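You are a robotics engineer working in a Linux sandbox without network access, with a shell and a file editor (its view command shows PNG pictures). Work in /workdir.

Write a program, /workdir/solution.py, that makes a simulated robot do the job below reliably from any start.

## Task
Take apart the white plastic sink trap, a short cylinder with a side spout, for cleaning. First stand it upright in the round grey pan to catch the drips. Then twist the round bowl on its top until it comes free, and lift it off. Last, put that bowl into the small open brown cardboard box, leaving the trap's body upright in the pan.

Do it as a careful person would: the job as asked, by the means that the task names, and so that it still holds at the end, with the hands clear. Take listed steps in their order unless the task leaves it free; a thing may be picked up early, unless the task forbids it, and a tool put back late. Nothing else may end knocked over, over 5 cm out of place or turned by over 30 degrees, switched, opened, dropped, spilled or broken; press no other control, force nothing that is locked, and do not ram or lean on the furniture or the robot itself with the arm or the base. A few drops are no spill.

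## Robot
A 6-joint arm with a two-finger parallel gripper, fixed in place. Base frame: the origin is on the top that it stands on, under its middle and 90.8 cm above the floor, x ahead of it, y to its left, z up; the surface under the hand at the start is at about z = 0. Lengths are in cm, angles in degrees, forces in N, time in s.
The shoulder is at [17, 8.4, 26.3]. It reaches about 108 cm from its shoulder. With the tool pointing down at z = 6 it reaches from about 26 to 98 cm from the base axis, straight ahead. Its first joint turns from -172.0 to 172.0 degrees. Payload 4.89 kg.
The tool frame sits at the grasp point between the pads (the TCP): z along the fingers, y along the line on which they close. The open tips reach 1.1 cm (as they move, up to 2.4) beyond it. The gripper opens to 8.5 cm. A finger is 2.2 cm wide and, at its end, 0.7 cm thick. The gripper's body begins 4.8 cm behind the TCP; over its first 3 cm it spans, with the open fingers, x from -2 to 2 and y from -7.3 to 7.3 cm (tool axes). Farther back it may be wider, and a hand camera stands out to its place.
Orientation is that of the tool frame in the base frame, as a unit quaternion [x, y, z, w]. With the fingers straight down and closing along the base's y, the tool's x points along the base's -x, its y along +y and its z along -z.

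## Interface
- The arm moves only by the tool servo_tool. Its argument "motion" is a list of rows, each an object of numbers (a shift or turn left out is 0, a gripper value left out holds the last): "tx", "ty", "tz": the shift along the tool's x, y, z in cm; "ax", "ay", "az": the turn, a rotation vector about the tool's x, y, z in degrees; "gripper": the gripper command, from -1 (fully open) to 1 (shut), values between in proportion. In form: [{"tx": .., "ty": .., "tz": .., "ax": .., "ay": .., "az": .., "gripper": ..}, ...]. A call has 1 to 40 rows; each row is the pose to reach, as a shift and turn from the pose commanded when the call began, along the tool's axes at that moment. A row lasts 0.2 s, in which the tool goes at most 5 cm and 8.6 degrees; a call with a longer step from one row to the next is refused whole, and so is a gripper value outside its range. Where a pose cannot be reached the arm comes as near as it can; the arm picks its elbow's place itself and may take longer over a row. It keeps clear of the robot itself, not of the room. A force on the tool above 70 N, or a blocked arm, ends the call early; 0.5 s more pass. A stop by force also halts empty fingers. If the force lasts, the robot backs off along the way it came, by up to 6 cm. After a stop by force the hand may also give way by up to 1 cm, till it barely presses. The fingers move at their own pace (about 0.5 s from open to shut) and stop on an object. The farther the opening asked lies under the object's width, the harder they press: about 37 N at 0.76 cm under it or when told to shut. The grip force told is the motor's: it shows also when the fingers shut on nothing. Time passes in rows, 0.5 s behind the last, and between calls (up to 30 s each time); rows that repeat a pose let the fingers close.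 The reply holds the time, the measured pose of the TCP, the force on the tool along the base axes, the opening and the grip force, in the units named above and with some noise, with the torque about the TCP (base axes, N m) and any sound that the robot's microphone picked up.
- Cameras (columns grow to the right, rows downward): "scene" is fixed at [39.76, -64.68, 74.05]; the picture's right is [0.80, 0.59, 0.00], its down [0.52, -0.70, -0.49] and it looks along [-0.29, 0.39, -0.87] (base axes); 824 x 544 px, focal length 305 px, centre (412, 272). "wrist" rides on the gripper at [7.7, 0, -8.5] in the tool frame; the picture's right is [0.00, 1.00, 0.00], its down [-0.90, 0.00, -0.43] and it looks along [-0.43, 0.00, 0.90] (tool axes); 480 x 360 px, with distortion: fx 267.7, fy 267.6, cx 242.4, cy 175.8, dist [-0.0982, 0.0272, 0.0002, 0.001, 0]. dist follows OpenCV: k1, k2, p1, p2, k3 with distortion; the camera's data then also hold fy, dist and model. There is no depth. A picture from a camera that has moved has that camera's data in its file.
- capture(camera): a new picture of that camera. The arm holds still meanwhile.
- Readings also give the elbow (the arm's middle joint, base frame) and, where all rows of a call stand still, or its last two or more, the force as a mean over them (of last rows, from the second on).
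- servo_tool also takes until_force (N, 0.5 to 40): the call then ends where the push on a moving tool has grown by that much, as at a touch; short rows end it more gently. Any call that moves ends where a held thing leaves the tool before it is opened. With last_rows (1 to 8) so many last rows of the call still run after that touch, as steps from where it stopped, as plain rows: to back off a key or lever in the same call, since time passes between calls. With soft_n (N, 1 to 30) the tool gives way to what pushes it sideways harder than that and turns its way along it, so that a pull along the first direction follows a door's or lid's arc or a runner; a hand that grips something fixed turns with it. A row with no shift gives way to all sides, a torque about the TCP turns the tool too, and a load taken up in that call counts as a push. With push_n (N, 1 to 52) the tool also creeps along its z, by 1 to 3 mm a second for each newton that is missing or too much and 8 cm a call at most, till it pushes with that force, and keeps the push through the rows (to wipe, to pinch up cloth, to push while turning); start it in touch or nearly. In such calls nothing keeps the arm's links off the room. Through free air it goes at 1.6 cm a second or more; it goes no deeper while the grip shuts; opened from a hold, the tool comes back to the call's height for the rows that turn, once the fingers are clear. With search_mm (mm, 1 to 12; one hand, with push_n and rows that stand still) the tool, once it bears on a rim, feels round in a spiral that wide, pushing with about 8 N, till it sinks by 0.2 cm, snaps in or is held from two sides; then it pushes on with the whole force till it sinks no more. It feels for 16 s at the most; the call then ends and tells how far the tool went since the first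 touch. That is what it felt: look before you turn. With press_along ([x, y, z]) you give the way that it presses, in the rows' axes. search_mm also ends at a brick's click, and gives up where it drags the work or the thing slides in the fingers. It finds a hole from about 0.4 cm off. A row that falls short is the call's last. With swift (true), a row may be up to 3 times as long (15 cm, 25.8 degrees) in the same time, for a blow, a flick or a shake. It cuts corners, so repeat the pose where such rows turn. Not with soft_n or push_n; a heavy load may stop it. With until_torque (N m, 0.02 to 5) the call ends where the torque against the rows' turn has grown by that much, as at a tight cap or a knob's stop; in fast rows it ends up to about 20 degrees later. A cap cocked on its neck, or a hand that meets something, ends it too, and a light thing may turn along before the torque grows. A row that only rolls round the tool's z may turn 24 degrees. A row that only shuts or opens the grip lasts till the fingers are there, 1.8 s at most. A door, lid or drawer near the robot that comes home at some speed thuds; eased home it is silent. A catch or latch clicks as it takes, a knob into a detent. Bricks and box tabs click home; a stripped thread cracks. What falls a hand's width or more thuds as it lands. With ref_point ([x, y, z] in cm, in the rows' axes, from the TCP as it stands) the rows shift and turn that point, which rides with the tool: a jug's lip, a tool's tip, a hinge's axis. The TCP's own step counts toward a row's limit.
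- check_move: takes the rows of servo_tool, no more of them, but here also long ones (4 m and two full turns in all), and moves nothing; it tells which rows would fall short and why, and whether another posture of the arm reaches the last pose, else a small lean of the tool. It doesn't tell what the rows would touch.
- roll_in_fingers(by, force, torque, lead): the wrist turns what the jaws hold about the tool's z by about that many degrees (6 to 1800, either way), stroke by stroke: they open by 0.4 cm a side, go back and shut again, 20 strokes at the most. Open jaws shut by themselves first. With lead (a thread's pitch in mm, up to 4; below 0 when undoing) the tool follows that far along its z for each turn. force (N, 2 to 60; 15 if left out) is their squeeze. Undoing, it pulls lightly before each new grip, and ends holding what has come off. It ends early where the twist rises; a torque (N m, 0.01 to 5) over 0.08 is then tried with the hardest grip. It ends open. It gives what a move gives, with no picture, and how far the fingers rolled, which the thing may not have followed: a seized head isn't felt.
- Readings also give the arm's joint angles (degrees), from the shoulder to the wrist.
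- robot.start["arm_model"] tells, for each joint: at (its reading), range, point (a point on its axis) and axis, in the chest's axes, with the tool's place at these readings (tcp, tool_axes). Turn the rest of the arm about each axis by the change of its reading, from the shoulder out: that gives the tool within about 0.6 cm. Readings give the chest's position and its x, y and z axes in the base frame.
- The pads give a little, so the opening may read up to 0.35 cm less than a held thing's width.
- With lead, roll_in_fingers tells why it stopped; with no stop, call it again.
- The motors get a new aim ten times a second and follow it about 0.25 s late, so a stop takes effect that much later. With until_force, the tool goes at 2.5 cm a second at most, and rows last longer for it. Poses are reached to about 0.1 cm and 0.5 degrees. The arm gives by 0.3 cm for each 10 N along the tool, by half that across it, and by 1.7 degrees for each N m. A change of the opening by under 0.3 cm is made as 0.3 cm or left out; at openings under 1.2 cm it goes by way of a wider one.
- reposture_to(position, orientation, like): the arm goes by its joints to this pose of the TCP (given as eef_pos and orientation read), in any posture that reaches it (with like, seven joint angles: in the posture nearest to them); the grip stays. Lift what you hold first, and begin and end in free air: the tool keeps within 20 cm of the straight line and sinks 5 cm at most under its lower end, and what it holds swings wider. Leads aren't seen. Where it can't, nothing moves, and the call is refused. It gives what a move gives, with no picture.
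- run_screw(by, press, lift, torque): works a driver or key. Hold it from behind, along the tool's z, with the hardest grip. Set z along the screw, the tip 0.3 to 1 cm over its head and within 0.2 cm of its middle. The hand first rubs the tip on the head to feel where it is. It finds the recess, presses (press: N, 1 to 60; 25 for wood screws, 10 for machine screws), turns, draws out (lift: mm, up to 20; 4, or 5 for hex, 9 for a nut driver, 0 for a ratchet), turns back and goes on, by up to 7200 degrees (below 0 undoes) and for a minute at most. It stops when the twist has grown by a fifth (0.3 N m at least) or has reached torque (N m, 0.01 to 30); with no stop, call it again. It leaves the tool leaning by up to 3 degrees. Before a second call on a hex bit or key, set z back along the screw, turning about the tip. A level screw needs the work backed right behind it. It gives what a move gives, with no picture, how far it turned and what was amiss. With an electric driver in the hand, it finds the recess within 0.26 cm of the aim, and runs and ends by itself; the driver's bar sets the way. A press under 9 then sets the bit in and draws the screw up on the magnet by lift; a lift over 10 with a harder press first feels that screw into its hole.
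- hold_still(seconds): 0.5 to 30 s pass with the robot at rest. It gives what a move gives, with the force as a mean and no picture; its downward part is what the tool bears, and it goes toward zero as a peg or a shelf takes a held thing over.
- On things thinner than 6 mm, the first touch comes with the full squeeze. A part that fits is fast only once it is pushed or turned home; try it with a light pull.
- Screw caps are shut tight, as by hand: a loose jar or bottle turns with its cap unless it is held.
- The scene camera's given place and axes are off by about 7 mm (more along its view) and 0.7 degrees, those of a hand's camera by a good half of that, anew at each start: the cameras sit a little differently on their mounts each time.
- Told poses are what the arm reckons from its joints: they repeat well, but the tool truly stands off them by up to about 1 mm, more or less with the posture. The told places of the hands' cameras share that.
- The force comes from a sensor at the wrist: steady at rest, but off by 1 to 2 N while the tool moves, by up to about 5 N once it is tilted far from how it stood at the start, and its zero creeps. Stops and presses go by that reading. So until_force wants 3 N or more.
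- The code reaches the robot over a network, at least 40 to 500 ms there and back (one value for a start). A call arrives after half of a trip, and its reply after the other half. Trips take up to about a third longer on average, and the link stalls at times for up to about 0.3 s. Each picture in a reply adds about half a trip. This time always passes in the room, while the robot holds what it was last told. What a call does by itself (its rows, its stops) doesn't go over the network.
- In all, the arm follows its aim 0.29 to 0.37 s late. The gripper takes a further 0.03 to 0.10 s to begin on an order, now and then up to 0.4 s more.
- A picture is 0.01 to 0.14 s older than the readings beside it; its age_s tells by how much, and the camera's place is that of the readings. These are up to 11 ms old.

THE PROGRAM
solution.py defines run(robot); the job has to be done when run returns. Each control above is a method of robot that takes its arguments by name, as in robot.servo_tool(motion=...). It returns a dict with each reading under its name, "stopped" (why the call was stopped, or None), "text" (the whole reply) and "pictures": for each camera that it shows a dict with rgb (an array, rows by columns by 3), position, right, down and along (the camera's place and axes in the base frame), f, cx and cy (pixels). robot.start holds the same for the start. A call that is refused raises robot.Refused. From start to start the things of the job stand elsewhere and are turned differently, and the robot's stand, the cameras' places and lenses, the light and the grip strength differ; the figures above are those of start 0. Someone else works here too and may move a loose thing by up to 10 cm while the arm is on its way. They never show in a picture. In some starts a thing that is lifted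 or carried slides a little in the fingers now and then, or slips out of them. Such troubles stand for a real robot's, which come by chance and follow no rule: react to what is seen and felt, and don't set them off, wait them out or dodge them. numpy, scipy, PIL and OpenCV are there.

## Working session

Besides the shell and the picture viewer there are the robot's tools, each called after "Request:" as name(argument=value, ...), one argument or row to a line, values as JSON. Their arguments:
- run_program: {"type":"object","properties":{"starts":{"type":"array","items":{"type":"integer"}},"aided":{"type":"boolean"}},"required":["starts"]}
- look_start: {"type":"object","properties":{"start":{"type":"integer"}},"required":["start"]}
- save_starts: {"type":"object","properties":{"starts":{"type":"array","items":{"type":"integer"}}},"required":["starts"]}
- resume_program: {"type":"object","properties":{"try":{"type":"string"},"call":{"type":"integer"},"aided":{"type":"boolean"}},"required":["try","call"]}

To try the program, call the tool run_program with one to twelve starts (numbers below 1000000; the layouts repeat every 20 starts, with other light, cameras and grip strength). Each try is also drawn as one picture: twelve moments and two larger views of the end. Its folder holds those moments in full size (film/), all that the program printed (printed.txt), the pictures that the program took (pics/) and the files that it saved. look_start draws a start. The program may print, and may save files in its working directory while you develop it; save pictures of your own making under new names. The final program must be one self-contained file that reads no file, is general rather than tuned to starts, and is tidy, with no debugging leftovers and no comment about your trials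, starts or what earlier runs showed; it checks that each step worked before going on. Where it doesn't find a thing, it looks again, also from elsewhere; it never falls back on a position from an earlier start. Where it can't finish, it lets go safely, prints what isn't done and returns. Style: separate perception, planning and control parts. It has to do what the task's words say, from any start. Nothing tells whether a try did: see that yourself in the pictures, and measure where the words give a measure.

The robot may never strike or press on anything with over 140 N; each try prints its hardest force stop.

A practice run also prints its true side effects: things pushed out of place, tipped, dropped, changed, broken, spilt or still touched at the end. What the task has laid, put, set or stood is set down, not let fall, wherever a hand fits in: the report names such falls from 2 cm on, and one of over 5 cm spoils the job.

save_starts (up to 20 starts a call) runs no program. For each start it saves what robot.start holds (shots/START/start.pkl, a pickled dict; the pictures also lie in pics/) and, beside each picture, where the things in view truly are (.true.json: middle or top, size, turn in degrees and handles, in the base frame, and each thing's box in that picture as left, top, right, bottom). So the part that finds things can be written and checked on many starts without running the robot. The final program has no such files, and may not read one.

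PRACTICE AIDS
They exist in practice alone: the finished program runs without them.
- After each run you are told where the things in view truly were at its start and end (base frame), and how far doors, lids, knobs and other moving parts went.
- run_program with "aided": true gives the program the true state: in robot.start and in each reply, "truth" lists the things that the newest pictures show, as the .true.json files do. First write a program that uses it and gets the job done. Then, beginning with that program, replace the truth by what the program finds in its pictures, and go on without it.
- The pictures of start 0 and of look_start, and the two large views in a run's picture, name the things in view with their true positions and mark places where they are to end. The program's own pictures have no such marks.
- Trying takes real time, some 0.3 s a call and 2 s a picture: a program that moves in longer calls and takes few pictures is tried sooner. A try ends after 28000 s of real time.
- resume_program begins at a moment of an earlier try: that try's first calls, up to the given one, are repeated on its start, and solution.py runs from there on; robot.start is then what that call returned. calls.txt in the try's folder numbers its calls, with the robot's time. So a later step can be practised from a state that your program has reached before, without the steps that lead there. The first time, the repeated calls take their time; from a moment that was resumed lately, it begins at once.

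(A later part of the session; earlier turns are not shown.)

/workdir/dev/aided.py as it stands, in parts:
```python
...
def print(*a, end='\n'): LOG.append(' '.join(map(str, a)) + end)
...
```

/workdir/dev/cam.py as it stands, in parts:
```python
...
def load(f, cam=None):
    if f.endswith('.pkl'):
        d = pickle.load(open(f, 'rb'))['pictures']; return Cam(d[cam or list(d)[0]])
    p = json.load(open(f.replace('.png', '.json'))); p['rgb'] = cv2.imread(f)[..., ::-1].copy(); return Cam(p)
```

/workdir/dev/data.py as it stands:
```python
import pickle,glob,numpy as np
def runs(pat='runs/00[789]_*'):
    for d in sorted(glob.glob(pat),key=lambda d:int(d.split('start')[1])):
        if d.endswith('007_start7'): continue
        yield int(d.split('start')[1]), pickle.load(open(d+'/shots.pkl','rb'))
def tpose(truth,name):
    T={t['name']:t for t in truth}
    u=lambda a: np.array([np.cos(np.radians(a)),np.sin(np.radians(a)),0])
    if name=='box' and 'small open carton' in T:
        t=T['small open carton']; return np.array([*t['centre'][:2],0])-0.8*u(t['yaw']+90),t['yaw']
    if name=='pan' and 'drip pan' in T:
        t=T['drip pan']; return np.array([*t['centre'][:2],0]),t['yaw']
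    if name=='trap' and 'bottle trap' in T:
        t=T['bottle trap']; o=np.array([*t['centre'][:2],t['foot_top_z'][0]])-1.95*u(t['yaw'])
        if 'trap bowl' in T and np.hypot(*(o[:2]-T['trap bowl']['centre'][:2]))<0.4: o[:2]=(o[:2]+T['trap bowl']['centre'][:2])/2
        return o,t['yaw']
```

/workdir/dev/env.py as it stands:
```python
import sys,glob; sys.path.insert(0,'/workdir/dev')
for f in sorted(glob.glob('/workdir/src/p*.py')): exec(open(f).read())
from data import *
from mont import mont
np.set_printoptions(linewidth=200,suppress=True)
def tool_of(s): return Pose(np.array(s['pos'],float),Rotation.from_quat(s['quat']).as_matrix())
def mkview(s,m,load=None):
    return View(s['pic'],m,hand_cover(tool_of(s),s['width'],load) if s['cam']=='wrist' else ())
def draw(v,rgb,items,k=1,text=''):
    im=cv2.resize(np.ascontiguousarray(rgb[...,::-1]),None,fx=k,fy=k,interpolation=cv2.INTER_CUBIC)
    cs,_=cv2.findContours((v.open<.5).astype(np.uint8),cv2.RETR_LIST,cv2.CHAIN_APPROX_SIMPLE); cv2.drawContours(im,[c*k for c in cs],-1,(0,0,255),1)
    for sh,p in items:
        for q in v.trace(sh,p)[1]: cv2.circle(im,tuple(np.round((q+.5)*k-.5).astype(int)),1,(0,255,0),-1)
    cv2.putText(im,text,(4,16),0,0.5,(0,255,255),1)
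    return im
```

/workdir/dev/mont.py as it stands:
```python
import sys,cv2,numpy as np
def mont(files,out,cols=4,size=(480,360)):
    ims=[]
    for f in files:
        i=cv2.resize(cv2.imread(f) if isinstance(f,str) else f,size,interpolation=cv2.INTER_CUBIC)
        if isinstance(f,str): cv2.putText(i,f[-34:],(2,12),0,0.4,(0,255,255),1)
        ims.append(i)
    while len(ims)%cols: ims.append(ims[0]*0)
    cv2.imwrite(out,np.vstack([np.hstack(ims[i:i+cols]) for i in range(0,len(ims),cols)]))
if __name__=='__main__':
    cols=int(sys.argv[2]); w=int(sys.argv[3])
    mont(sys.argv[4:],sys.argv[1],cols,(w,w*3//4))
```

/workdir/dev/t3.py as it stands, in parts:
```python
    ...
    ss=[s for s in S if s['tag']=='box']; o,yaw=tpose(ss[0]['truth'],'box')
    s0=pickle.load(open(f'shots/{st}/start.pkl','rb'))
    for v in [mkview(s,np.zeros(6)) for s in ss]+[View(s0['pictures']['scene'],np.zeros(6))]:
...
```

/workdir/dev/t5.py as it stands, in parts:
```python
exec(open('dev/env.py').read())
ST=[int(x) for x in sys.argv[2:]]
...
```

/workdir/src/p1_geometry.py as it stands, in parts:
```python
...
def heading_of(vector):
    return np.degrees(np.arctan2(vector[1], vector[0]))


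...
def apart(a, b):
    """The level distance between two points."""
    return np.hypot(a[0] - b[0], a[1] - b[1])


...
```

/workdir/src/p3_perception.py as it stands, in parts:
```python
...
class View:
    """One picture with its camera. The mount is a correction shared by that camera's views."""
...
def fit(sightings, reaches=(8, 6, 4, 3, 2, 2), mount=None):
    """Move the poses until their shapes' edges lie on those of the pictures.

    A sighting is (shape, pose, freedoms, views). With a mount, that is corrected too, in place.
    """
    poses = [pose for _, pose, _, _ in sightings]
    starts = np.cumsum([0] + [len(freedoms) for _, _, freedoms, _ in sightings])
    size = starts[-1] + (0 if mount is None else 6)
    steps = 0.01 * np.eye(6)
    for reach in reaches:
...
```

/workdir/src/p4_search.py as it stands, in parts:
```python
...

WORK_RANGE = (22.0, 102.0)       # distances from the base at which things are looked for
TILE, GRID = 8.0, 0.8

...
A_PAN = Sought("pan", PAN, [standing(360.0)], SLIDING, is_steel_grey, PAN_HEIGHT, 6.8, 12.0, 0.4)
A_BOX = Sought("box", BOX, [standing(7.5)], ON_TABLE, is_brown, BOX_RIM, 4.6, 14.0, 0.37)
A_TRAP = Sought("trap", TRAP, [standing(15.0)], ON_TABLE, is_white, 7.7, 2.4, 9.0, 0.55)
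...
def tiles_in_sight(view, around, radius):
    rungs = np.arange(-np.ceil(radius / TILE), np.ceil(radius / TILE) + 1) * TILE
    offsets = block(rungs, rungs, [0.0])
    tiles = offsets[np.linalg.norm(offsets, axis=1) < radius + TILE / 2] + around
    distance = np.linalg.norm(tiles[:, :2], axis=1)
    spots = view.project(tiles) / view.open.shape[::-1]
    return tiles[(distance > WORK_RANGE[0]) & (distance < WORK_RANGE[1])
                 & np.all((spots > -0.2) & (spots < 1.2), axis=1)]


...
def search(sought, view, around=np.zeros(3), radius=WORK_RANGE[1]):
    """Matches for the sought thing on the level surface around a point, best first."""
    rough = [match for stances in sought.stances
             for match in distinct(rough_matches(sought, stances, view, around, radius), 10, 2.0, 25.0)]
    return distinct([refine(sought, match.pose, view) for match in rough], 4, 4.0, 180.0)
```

View /tmp/m.png

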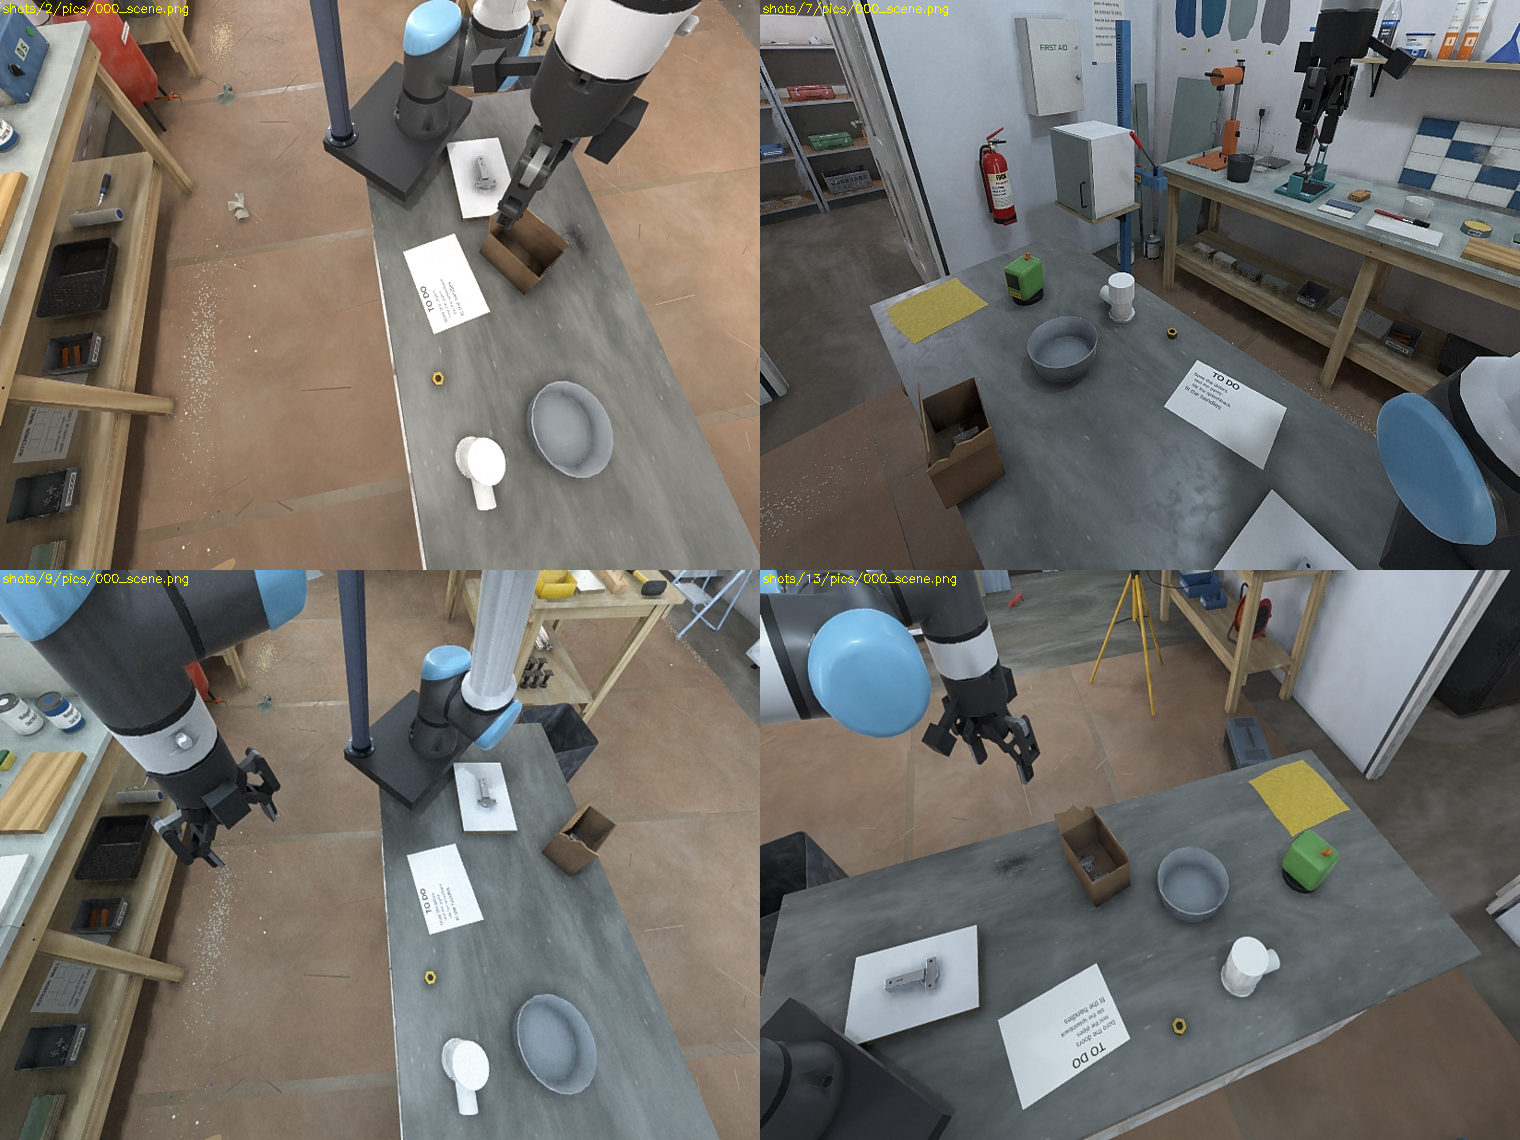

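Request:
save_starts(
  starts=[20,21,22,23,24,25,26,27,28,29,30,31,32,33,34,35,36,37,38,39],
)

```text
shots/20: start.pkl, pics/000_scene.true.json, pics/000_wrist.true.json
shots/21: start.pkl, pics/000_scene.true.json, pics/000_wrist.true.json
shots/22: start.pkl, pics/000_scene.true.json, pics/000_wrist.true.json
shots/23: start.pkl, pics/000_scene.true.json, pics/000_wrist.true.json
shots/24: start.pkl, pics/000_scene.true.json, pics/000_wrist.true.json
shots/25: start.pkl, pics/000_scene.true.json, pics/000_wrist.true.json
shots/26: start.pkl, pics/000_scene.true.json, pics/000_wrist.true.json
shots/27: start.pkl, pics/000_scene.true.json, pics/000_wrist.true.json
shots/28: start.pkl, pics/000_scene.true.json, pics/000_wrist.true.json
shots/29: start.pkl, pics/000_scene.true.json, pics/000_wrist.true.json
shots/30: start.pkl, pics/000_scene.true.json, pics/000_wrist.true.json
shots/31: start.pkl, pics/000_scene.true.json, pics/000_wrist.true.json
shots/32: start.pkl, pics/000_scene.true.json, pics/000_wrist.true.json
shots/33: start.pkl, pics/000_scene.true.json, pics/000_wrist.true.json
shots/34: start.pkl, pics/000_scene.true.json, pics/000_wrist.true.json
shots/35: start.pkl, pics/000_scene.true.json, pics/000_wrist.true.json
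shots/36: start.pkl, pics/000_scene.true.json, pics/000_wrist.true.json
shots/37: start.pkl, pics/000_scene.true.json, pics/000_wrist.true.json
shots/38: start.pkl, pics/000_scene.true.json, pics/000_wrist.true.json
shots/39: start.pkl, pics/000_scene.true.json, pics/000_wrist.true.json
```

```bash
cd /workdir && python - <<'EOF'
p='/workdir/src/p4_search.py'; s=open(p).read()
s=s.replace("""WORK_RANGE = (22.0, 102.0)       # distances from the base at which things are looked for
""","""WORK_RANGE = (25.0, 102.0)       # distances from the base at which things are looked for
WORK_SECTOR = 75.0               # and how far to either side of straight ahead
""")
s=s.replace("""    return tiles[(distance > WORK_RANGE[0]) & (distance < WORK_RANGE[1])
""","""    return tiles[(distance > WORK_RANGE[0]) & (distance < WORK_RANGE[1])
                 & (np.abs(heading_of(tiles.T)) < WORK_SECTOR)
""")
open(p,'w').write(s)
EOF
cat > dev/t6.py <<'EOF'
exec(open('dev/env.py').read())
import time,json
for st in range(int(sys.argv[1]),int(sys.argv[2])):
    s0=pickle.load(open(f'shots/{st}/start.pkl','rb'))
    T=json.load(open(f'shots/{st}/pics/000_scene.true.json'))
    if isinstance(T,dict): T=[v for k,v in T.items() if isinstance(v,list) and v and isinstance(v[0],dict)][0]
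    v=View(s0['pictures']['scene'],np.zeros(6)); out=f'{st:2d}'
    for n,so in(('box',A_BOX),('pan',A_PAN),('trap',A_TRAP)):
        t=time.time(); M=search(so,v); tp=tpose(T,n)
        if tp is None: out+=f' | {n} unseen {[round(m.score,2) for m in M]}'; continue
        o,yaw=tp
        ok=[apart(m.pose.origin,o)<5 for m in M]
        tr=[m for m,x in zip(M,ok) if x]; fa=[m.score for m,x in zip(M,ok) if not x]
        out+=f" | {n} "+(f"#{ok.index(True)} {tr[0].score:.2f} e{apart(tr[0].pose.origin,o):.1f}" if tr else 'NONE        ')+f" F{max(fa+[0]):.2f} {time.time()-t:2.0f}s"
    print(out,flush=True)
EOF
export OMP_NUM_THREADS=1; (python dev/t6.py 0 20 > /tmp/a.txt 2>&1 &  python dev/t6.py 20 40 > /tmp/b.txt 2>&1; wait); cat /tmp/a.txt /tmp/b.txt
```

```text
 0 | box #0 0.76 e0.5 F0.34  8s | pan #0 0.75 e0.5 F0.37  0s | trap #0 0.94 e0.3 F0.00  2s
 1 | box #0 0.63 e0.4 F0.31  9s | pan #0 0.78 e0.6 F0.28  0s | trap #0 0.91 e0.7 F0.00  1s
 2 | box #0 0.44 e1.9 F0.42  8s | pan #0 0.56 e2.9 F0.36  0s | trap #0 0.78 e1.9 F0.00  2s
 3 | box #0 0.62 e1.0 F0.29 10s | pan #0 0.69 e0.5 F0.31  0s | trap #0 0.86 e0.6 F0.00  2s
 4 | box #0 0.57 e0.2 F0.22  9s | pan #0 0.59 e0.2 F0.36  0s | trap #0 0.87 e0.5 F0.22  1s
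 5 | box #1 0.49 e2.0 F0.49  8s | pan #0 0.53 e1.8 F0.29  0s | trap #0 0.76 e0.9 F0.00  2s
 6 | box #0 0.64 e0.8 F0.45  8s | pan #0 0.71 e1.0 F0.37  0s | trap #0 0.89 e0.5 F0.42  2s
 7 | box #0 0.47 e1.0 F0.40  7s | pan #0 0.47 e1.1 F0.37  0s | trap #0 0.84 e2.2 F0.00  2s
 8 | box #0 0.66 e0.6 F0.38  9s | pan #0 0.73 e0.4 F0.26  0s | trap #0 0.96 e0.6 F0.40  1s
 9 | box #0 0.61 e0.6 F0.50  9s | pan #0 0.65 e0.8 F0.34  0s | trap #0 0.84 e1.1 F0.00  1s
10 | box #0 0.58 e2.7 F0.46  8s | pan #0 0.51 e1.7 F0.35  0s | trap #0 0.87 e1.7 F0.13  2s
11 | box #0 0.62 e1.4 F0.34  7s | pan #0 0.85 e1.8 F0.32  0s | trap #0 0.95 e1.9 F0.00  1s
12 | box #0 0.68 e0.4 F0.39  8s | pan #0 0.74 e0.7 F0.41  0s | trap #0 0.92 e0.6 F0.42  1s
13 | box #0 0.59 e1.2 F0.53  8s | pan #0 0.72 e1.2 F0.33  0s | trap #0 0.95 e1.1 F0.00  1s
14 | box #0 0.59 e1.4 F0.29  8s | pan #0 0.63 e0.8 F0.32  0s | trap #0 0.87 e0.5 F0.00  2s
15 | box #0 0.62 e0.8 F0.28  8s | pan #0 0.69 e0.7 F0.30  0s | trap #0 0.92 e0.5 F0.00  1s
16 | box #0 0.61 e1.7 F0.23  8s | pan #0 0.80 e1.3 F0.31  0s | trap #0 0.97 e1.2 F0.00  1s
17 | box #0 0.61 e1.3 F0.34  7s | pan #0 0.71 e0.9 F0.36  0s | trap #0 0.97 e1.1 F0.00  2s
18 | box #0 0.71 e0.5 F0.36  8s | pan #0 0.79 e0.8 F0.38  0s | trap #0 0.92 e0.7 F0.42  1s
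19 | box #0 0.69 e1.6 F0.50  9s | pan #0 0.54 e2.1 F0.44  0s | trap #0 0.92 e3.1 F0.45  2s
20 | box #0 0.73 e0.1 F0.33  9s | pan #0 0.70 e0.1 F0.40  0s | trap #0 0.94 e0.2 F0.43  2s
21 | box #0 0.61 e1.5 F0.42  9s | pan #0 0.68 e1.5 F0.38  0s | trap #0 0.92 e1.2 F0.00  1s
22 | box #0 0.61 e0.8 F0.34  8s | pan #0 0.81 e0.7 F0.36  0s | trap #0 0.95 e0.4 F0.39  2s
23 | box #0 0.60 e1.5 F0.30  8s | pan #0 0.74 e1.3 F0.32  0s | trap #0 0.93 e1.2 F0.00  1s
24 | box #0 0.53 e0.6 F0.38  9s | pan #0 0.58 e1.8 F0.33  0s | trap #0 0.65 e1.6 F0.00  2s
25 | box #0 0.62 e1.0 F0.41 10s | pan #0 0.78 e0.8 F0.36  0s | trap #0 0.97 e0.6 F0.00  1s
26 | box #0 0.59 e1.2 F0.35  9s | pan #0 0.64 e0.8 F0.34  0s | trap #0 0.90 e0.9 F0.00  1s
27 | box #0 0.68 e0.6 F0.50  8s | pan #0 0.67 e0.6 F0.40  0s | trap #0 0.91 e0.6 F0.46  2s
28 | box #0 0.59 e2.1 F0.25  8s | pan #0 0.59 e1.7 F0.20  0s | trap #0 0.86 e1.4 F0.00  1s
29 | box #0 0.56 e1.4 F0.35  9s | pan #0 0.64 e1.0 F0.33  0s | trap #0 0.95 e0.8 F0.00  1s
30 | box #0 0.63 e0.8 F0.36  8s | pan #0 0.75 e0.9 F0.36  0s | trap #0 0.96 e0.8 F0.00  2s
31 | box #0 0.60 e0.7 F0.41  9s | pan #0 0.69 e0.6 F0.32  0s | trap #0 0.91 e0.6 F0.00  1s
32 | box #0 0.59 e0.6 F0.48 10s | pan #0 0.65 e0.5 F0.33  0s | trap #0 0.93 e0.8 F0.00  2s
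33 | box #0 0.61 e0.7 F0.36  7s | pan #0 0.60 e0.7 F0.33  0s | trap #0 0.90 e0.3 F0.00  2s
34 | box #0 0.60 e0.7 F0.38  9s | pan #0 0.76 e0.8 F0.38  0s | trap #0 0.93 e0.8 F0.40  1s
35 | box #0 0.63 e0.3 F0.23  6s | pan #0 0.67 e0.2 F0.31  0s | trap #0 0.92 e0.2 F0.08  1s
36 | box #0 0.61 e1.3 F0.39 10s | pan #0 0.66 e1.2 F0.39  0s | trap #0 0.95 e1.2 F0.00  1s
37 | box #0 0.63 e1.2 F0.36  9s | pan #0 0.70 e0.9 F0.36  0s | trap #0 0.93 e0.8 F0.42  2s
38 | box #0 0.66 e0.9 F0.39  8s | pan #0 0.64 e1.2 F0.32  0s | trap #0 0.91 e1.0 F0.00  1s
39 | box #0 0.62 e0.8 F0.43  7s | pan #0 0.50 e0.9 F0.42  0s | trap #0 0.88 e1.2 F0.00  2s
```

```bash
cd /workdir && ls src dev && sed -n 1,16p src/p3_perception.py && cat runs/008_start3/log.txt | cut -c1-220 | tail -22 && tail -5 runs/008_start3/calls.txt | cut -c1-200
```

```text
dev:
aided.py
base.py
calib.py
cam.py
data.py
env.py
lib.py
mont.py
shapes0.py
t1.py
t2.py
t3.py
t4.py
t5.py
t6.py

src:
p1_geometry.py
p2_things.py
p3_perception.py
p4_search.py


# ======================================================================================
# Perception
# ======================================================================================

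SLIDING = (0, 1)                 # which numbers of Pose.nudged a fit may change
ON_TABLE = (0, 1, 5)
FREE = (0, 1, 2, 3, 4, 5)
MOUNT_ERROR = np.array([0.3, 0.3, 0.4, 0.4, 0.4, 0.4])
EDGE_CONTRAST = 1.6              # Lab units a pixel at which an edge counts half
LEAST_SEEN = 0.45                # the share of its edges that a thing must show for a full score
WARMTH = np.array([0.0, 1.0, 0.5])   # the direction from grey to brown in Lab

Match = namedtuple("Match", "score pose")

pre 42.5 [56.6, -56.59, 7.35] [-58.2  -0.1] F [-0.4, 0.5, -0.7] T [-0.07, -0.07, -0.01] w 8.52 0.1  
grip 44.4 [56.6, -56.59, 7.37] [-58.4  -0.1] F [0.0, 0.5, 1.7] T [0.0, 0.05, -0.02] w 6.96 24.0  
lifted 47.2 [56.57, -56.58, 14.42] [-58.4  -0.1] F [-0.1, -0.1, -2.3] T [0.03, 0.0, -0.01] w 6.96 23.3  
        trap [69.2, -41.0, 10.5] -45.0 0 |  bowl [67.9, -39.7, 14.8] -45.0 0 | p pan [69.3, -41.0, 2.5] -45.0 0 | arton [47.9, -10.8, 6.6] 136.0 0
move [ 67.9 -39.6   6.5] 54.2 [67.89, -39.58, 7.77] [-58.4  -0.3] F [0.1, -0.3, -1.4] T [0.02, -0.01, 0.01] w 6.96 23.7 stopped in row 16: the force on the tool changed by as much as was asked; the commanded pose now lie
down 54.2 [67.89, -39.58, 7.77] [-58.4  -0.3] F [0.1, -0.3, -1.4] T [0.02, -0.01, 0.01] w 6.96 23.7 stopped in row 16: the force on the tool changed by as much as was asked; the commanded pose now lies on the row's line,
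push 57.4 [68.09, -39.78, 7.08] [-58.4   0.9] F [-8.4, 6.2, 49.3] T [0.04, 0.22, -0.03] w 7.12 23.4  
T -0.48 F 48.1; T -0.32 F 50.0; T -0.12 F 50.4; loose 61.7 [68.29, -39.99, 7.09] [-22.5   0.8] F [-1.6, 2.2, 50.4] T [0.24, 0.05, -0.12] w 7.12 23.3  
        trap [69.7, -41.2, 3.9] -37.0 0 |  bowl [68.1, -40.0, 8.2] -9.0 0 | p pan [69.3, -41.0, 2.5] -45.0 0 | arton [47.9, -10.8, 6.6] 136.0 0
        trap [69.3, -40.8, 3.9] -37.0 0 |  bowl [67.7, -39.6, 8.2] -9.0 0 | p pan [69.3, -41.0, 2.5] -45.0 0 | arton [47.9, -10.8, 6.6] 136.0 0
stroke 80.4 [67.79, -39.69, 8.79] [96.9 -0.2] F [-2.6, 0.6, 13.4] T [0.04, -0.08, -0.06] w 6.96 24.1  
        trap [69.3, -40.8, 3.9] -36.0 0 |  bowl [67.7, -39.7, 8.4] -69.0 0 | p pan [69.3, -41.0, 2.5] -45.0 0 | arton [47.9, -10.8, 6.6] 136.0 0
stroke 100.4 [67.79, -39.9, 9.81] [36.6 -0. ] F [-2.0, -2.0, 15.1] T [0.06, -0.01, -0.11] w 6.8 22.0  
move [ 67.7 -39.7  10.8] 101.8 [67.59, -39.49, 10.01] [36.8 -0. ] F [0.3, -0.2, -0.4] T [-0.01, -0.01, -0.02] w 6.8 21.9  
lift0 103.0 [67.59, -39.49, 10.02] [36.8 -0. ] F [0.1, -0.1, -0.4] T [0.01, 0.0, -0.02] w 6.8 21.9  
lift1 105.5 [67.75, -39.69, 13.01] [36.8  0. ] F [-0.2, 0.5, -1.3] T [-0.07, -0.02, -0.01] w 6.8 22.0  
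        trap [69.2, -40.6, 3.9] -34.0 0 |  bowl [67.8, -39.7, 11.7] 165.0 0 | p pan [69.3, -41.1, 2.5] -45.0 0 | arton [47.9, -10.8, 6.6] 136.0 0
        trap [69.2, -40.6, 3.9] -34.0 0 |  bowl [49.0, -10.1, 16.6] -95.0 0 | p pan [69.3, -41.1, 2.5] -45.0 0 | arton [47.9, -10.8, 6.6] 136.0 0
move [ 49.1 -10.1   3.8] 117.2 [49.13, -10.13, 5.96] [136.   0.] F [0.4, -0.2, -0.2] T [-0.04, 0.0, 0.01] w 6.8 21.8 stopped in row 29: the force on the tool changed by as much as was asked; the commanded pose now lies o
placed 117.2 [49.13, -10.13, 5.96] [136.   0.] F [0.4, -0.2, -0.2] T [-0.04, 0.0, 0.01] w 6.8 21.8 stopped in row 29: the force on the tool changed by as much as was asked; the commanded pose now lies on the row's line, 
open 118.8 [49.11, -10.12, 5.95] [136.   0.] F [0.1, -0.2, -0.9] T [0.03, 0.01, 0.0] w 7.72 0.0  
        trap [69.2, -40.6, 3.9] -34.0 0 |  bowl [49.0, -10.1, 3.6] -96.0 0 | p pan [69.3, -41.1, 2.5] -45.0 0 | arton [47.9, -10.8, 6.6] 136.0 0
64 121.4 s servo_tool
65 121.6 s capture
66 126.5 s servo_tool
67 128.1 s servo_tool
68 128.2 s capture
```

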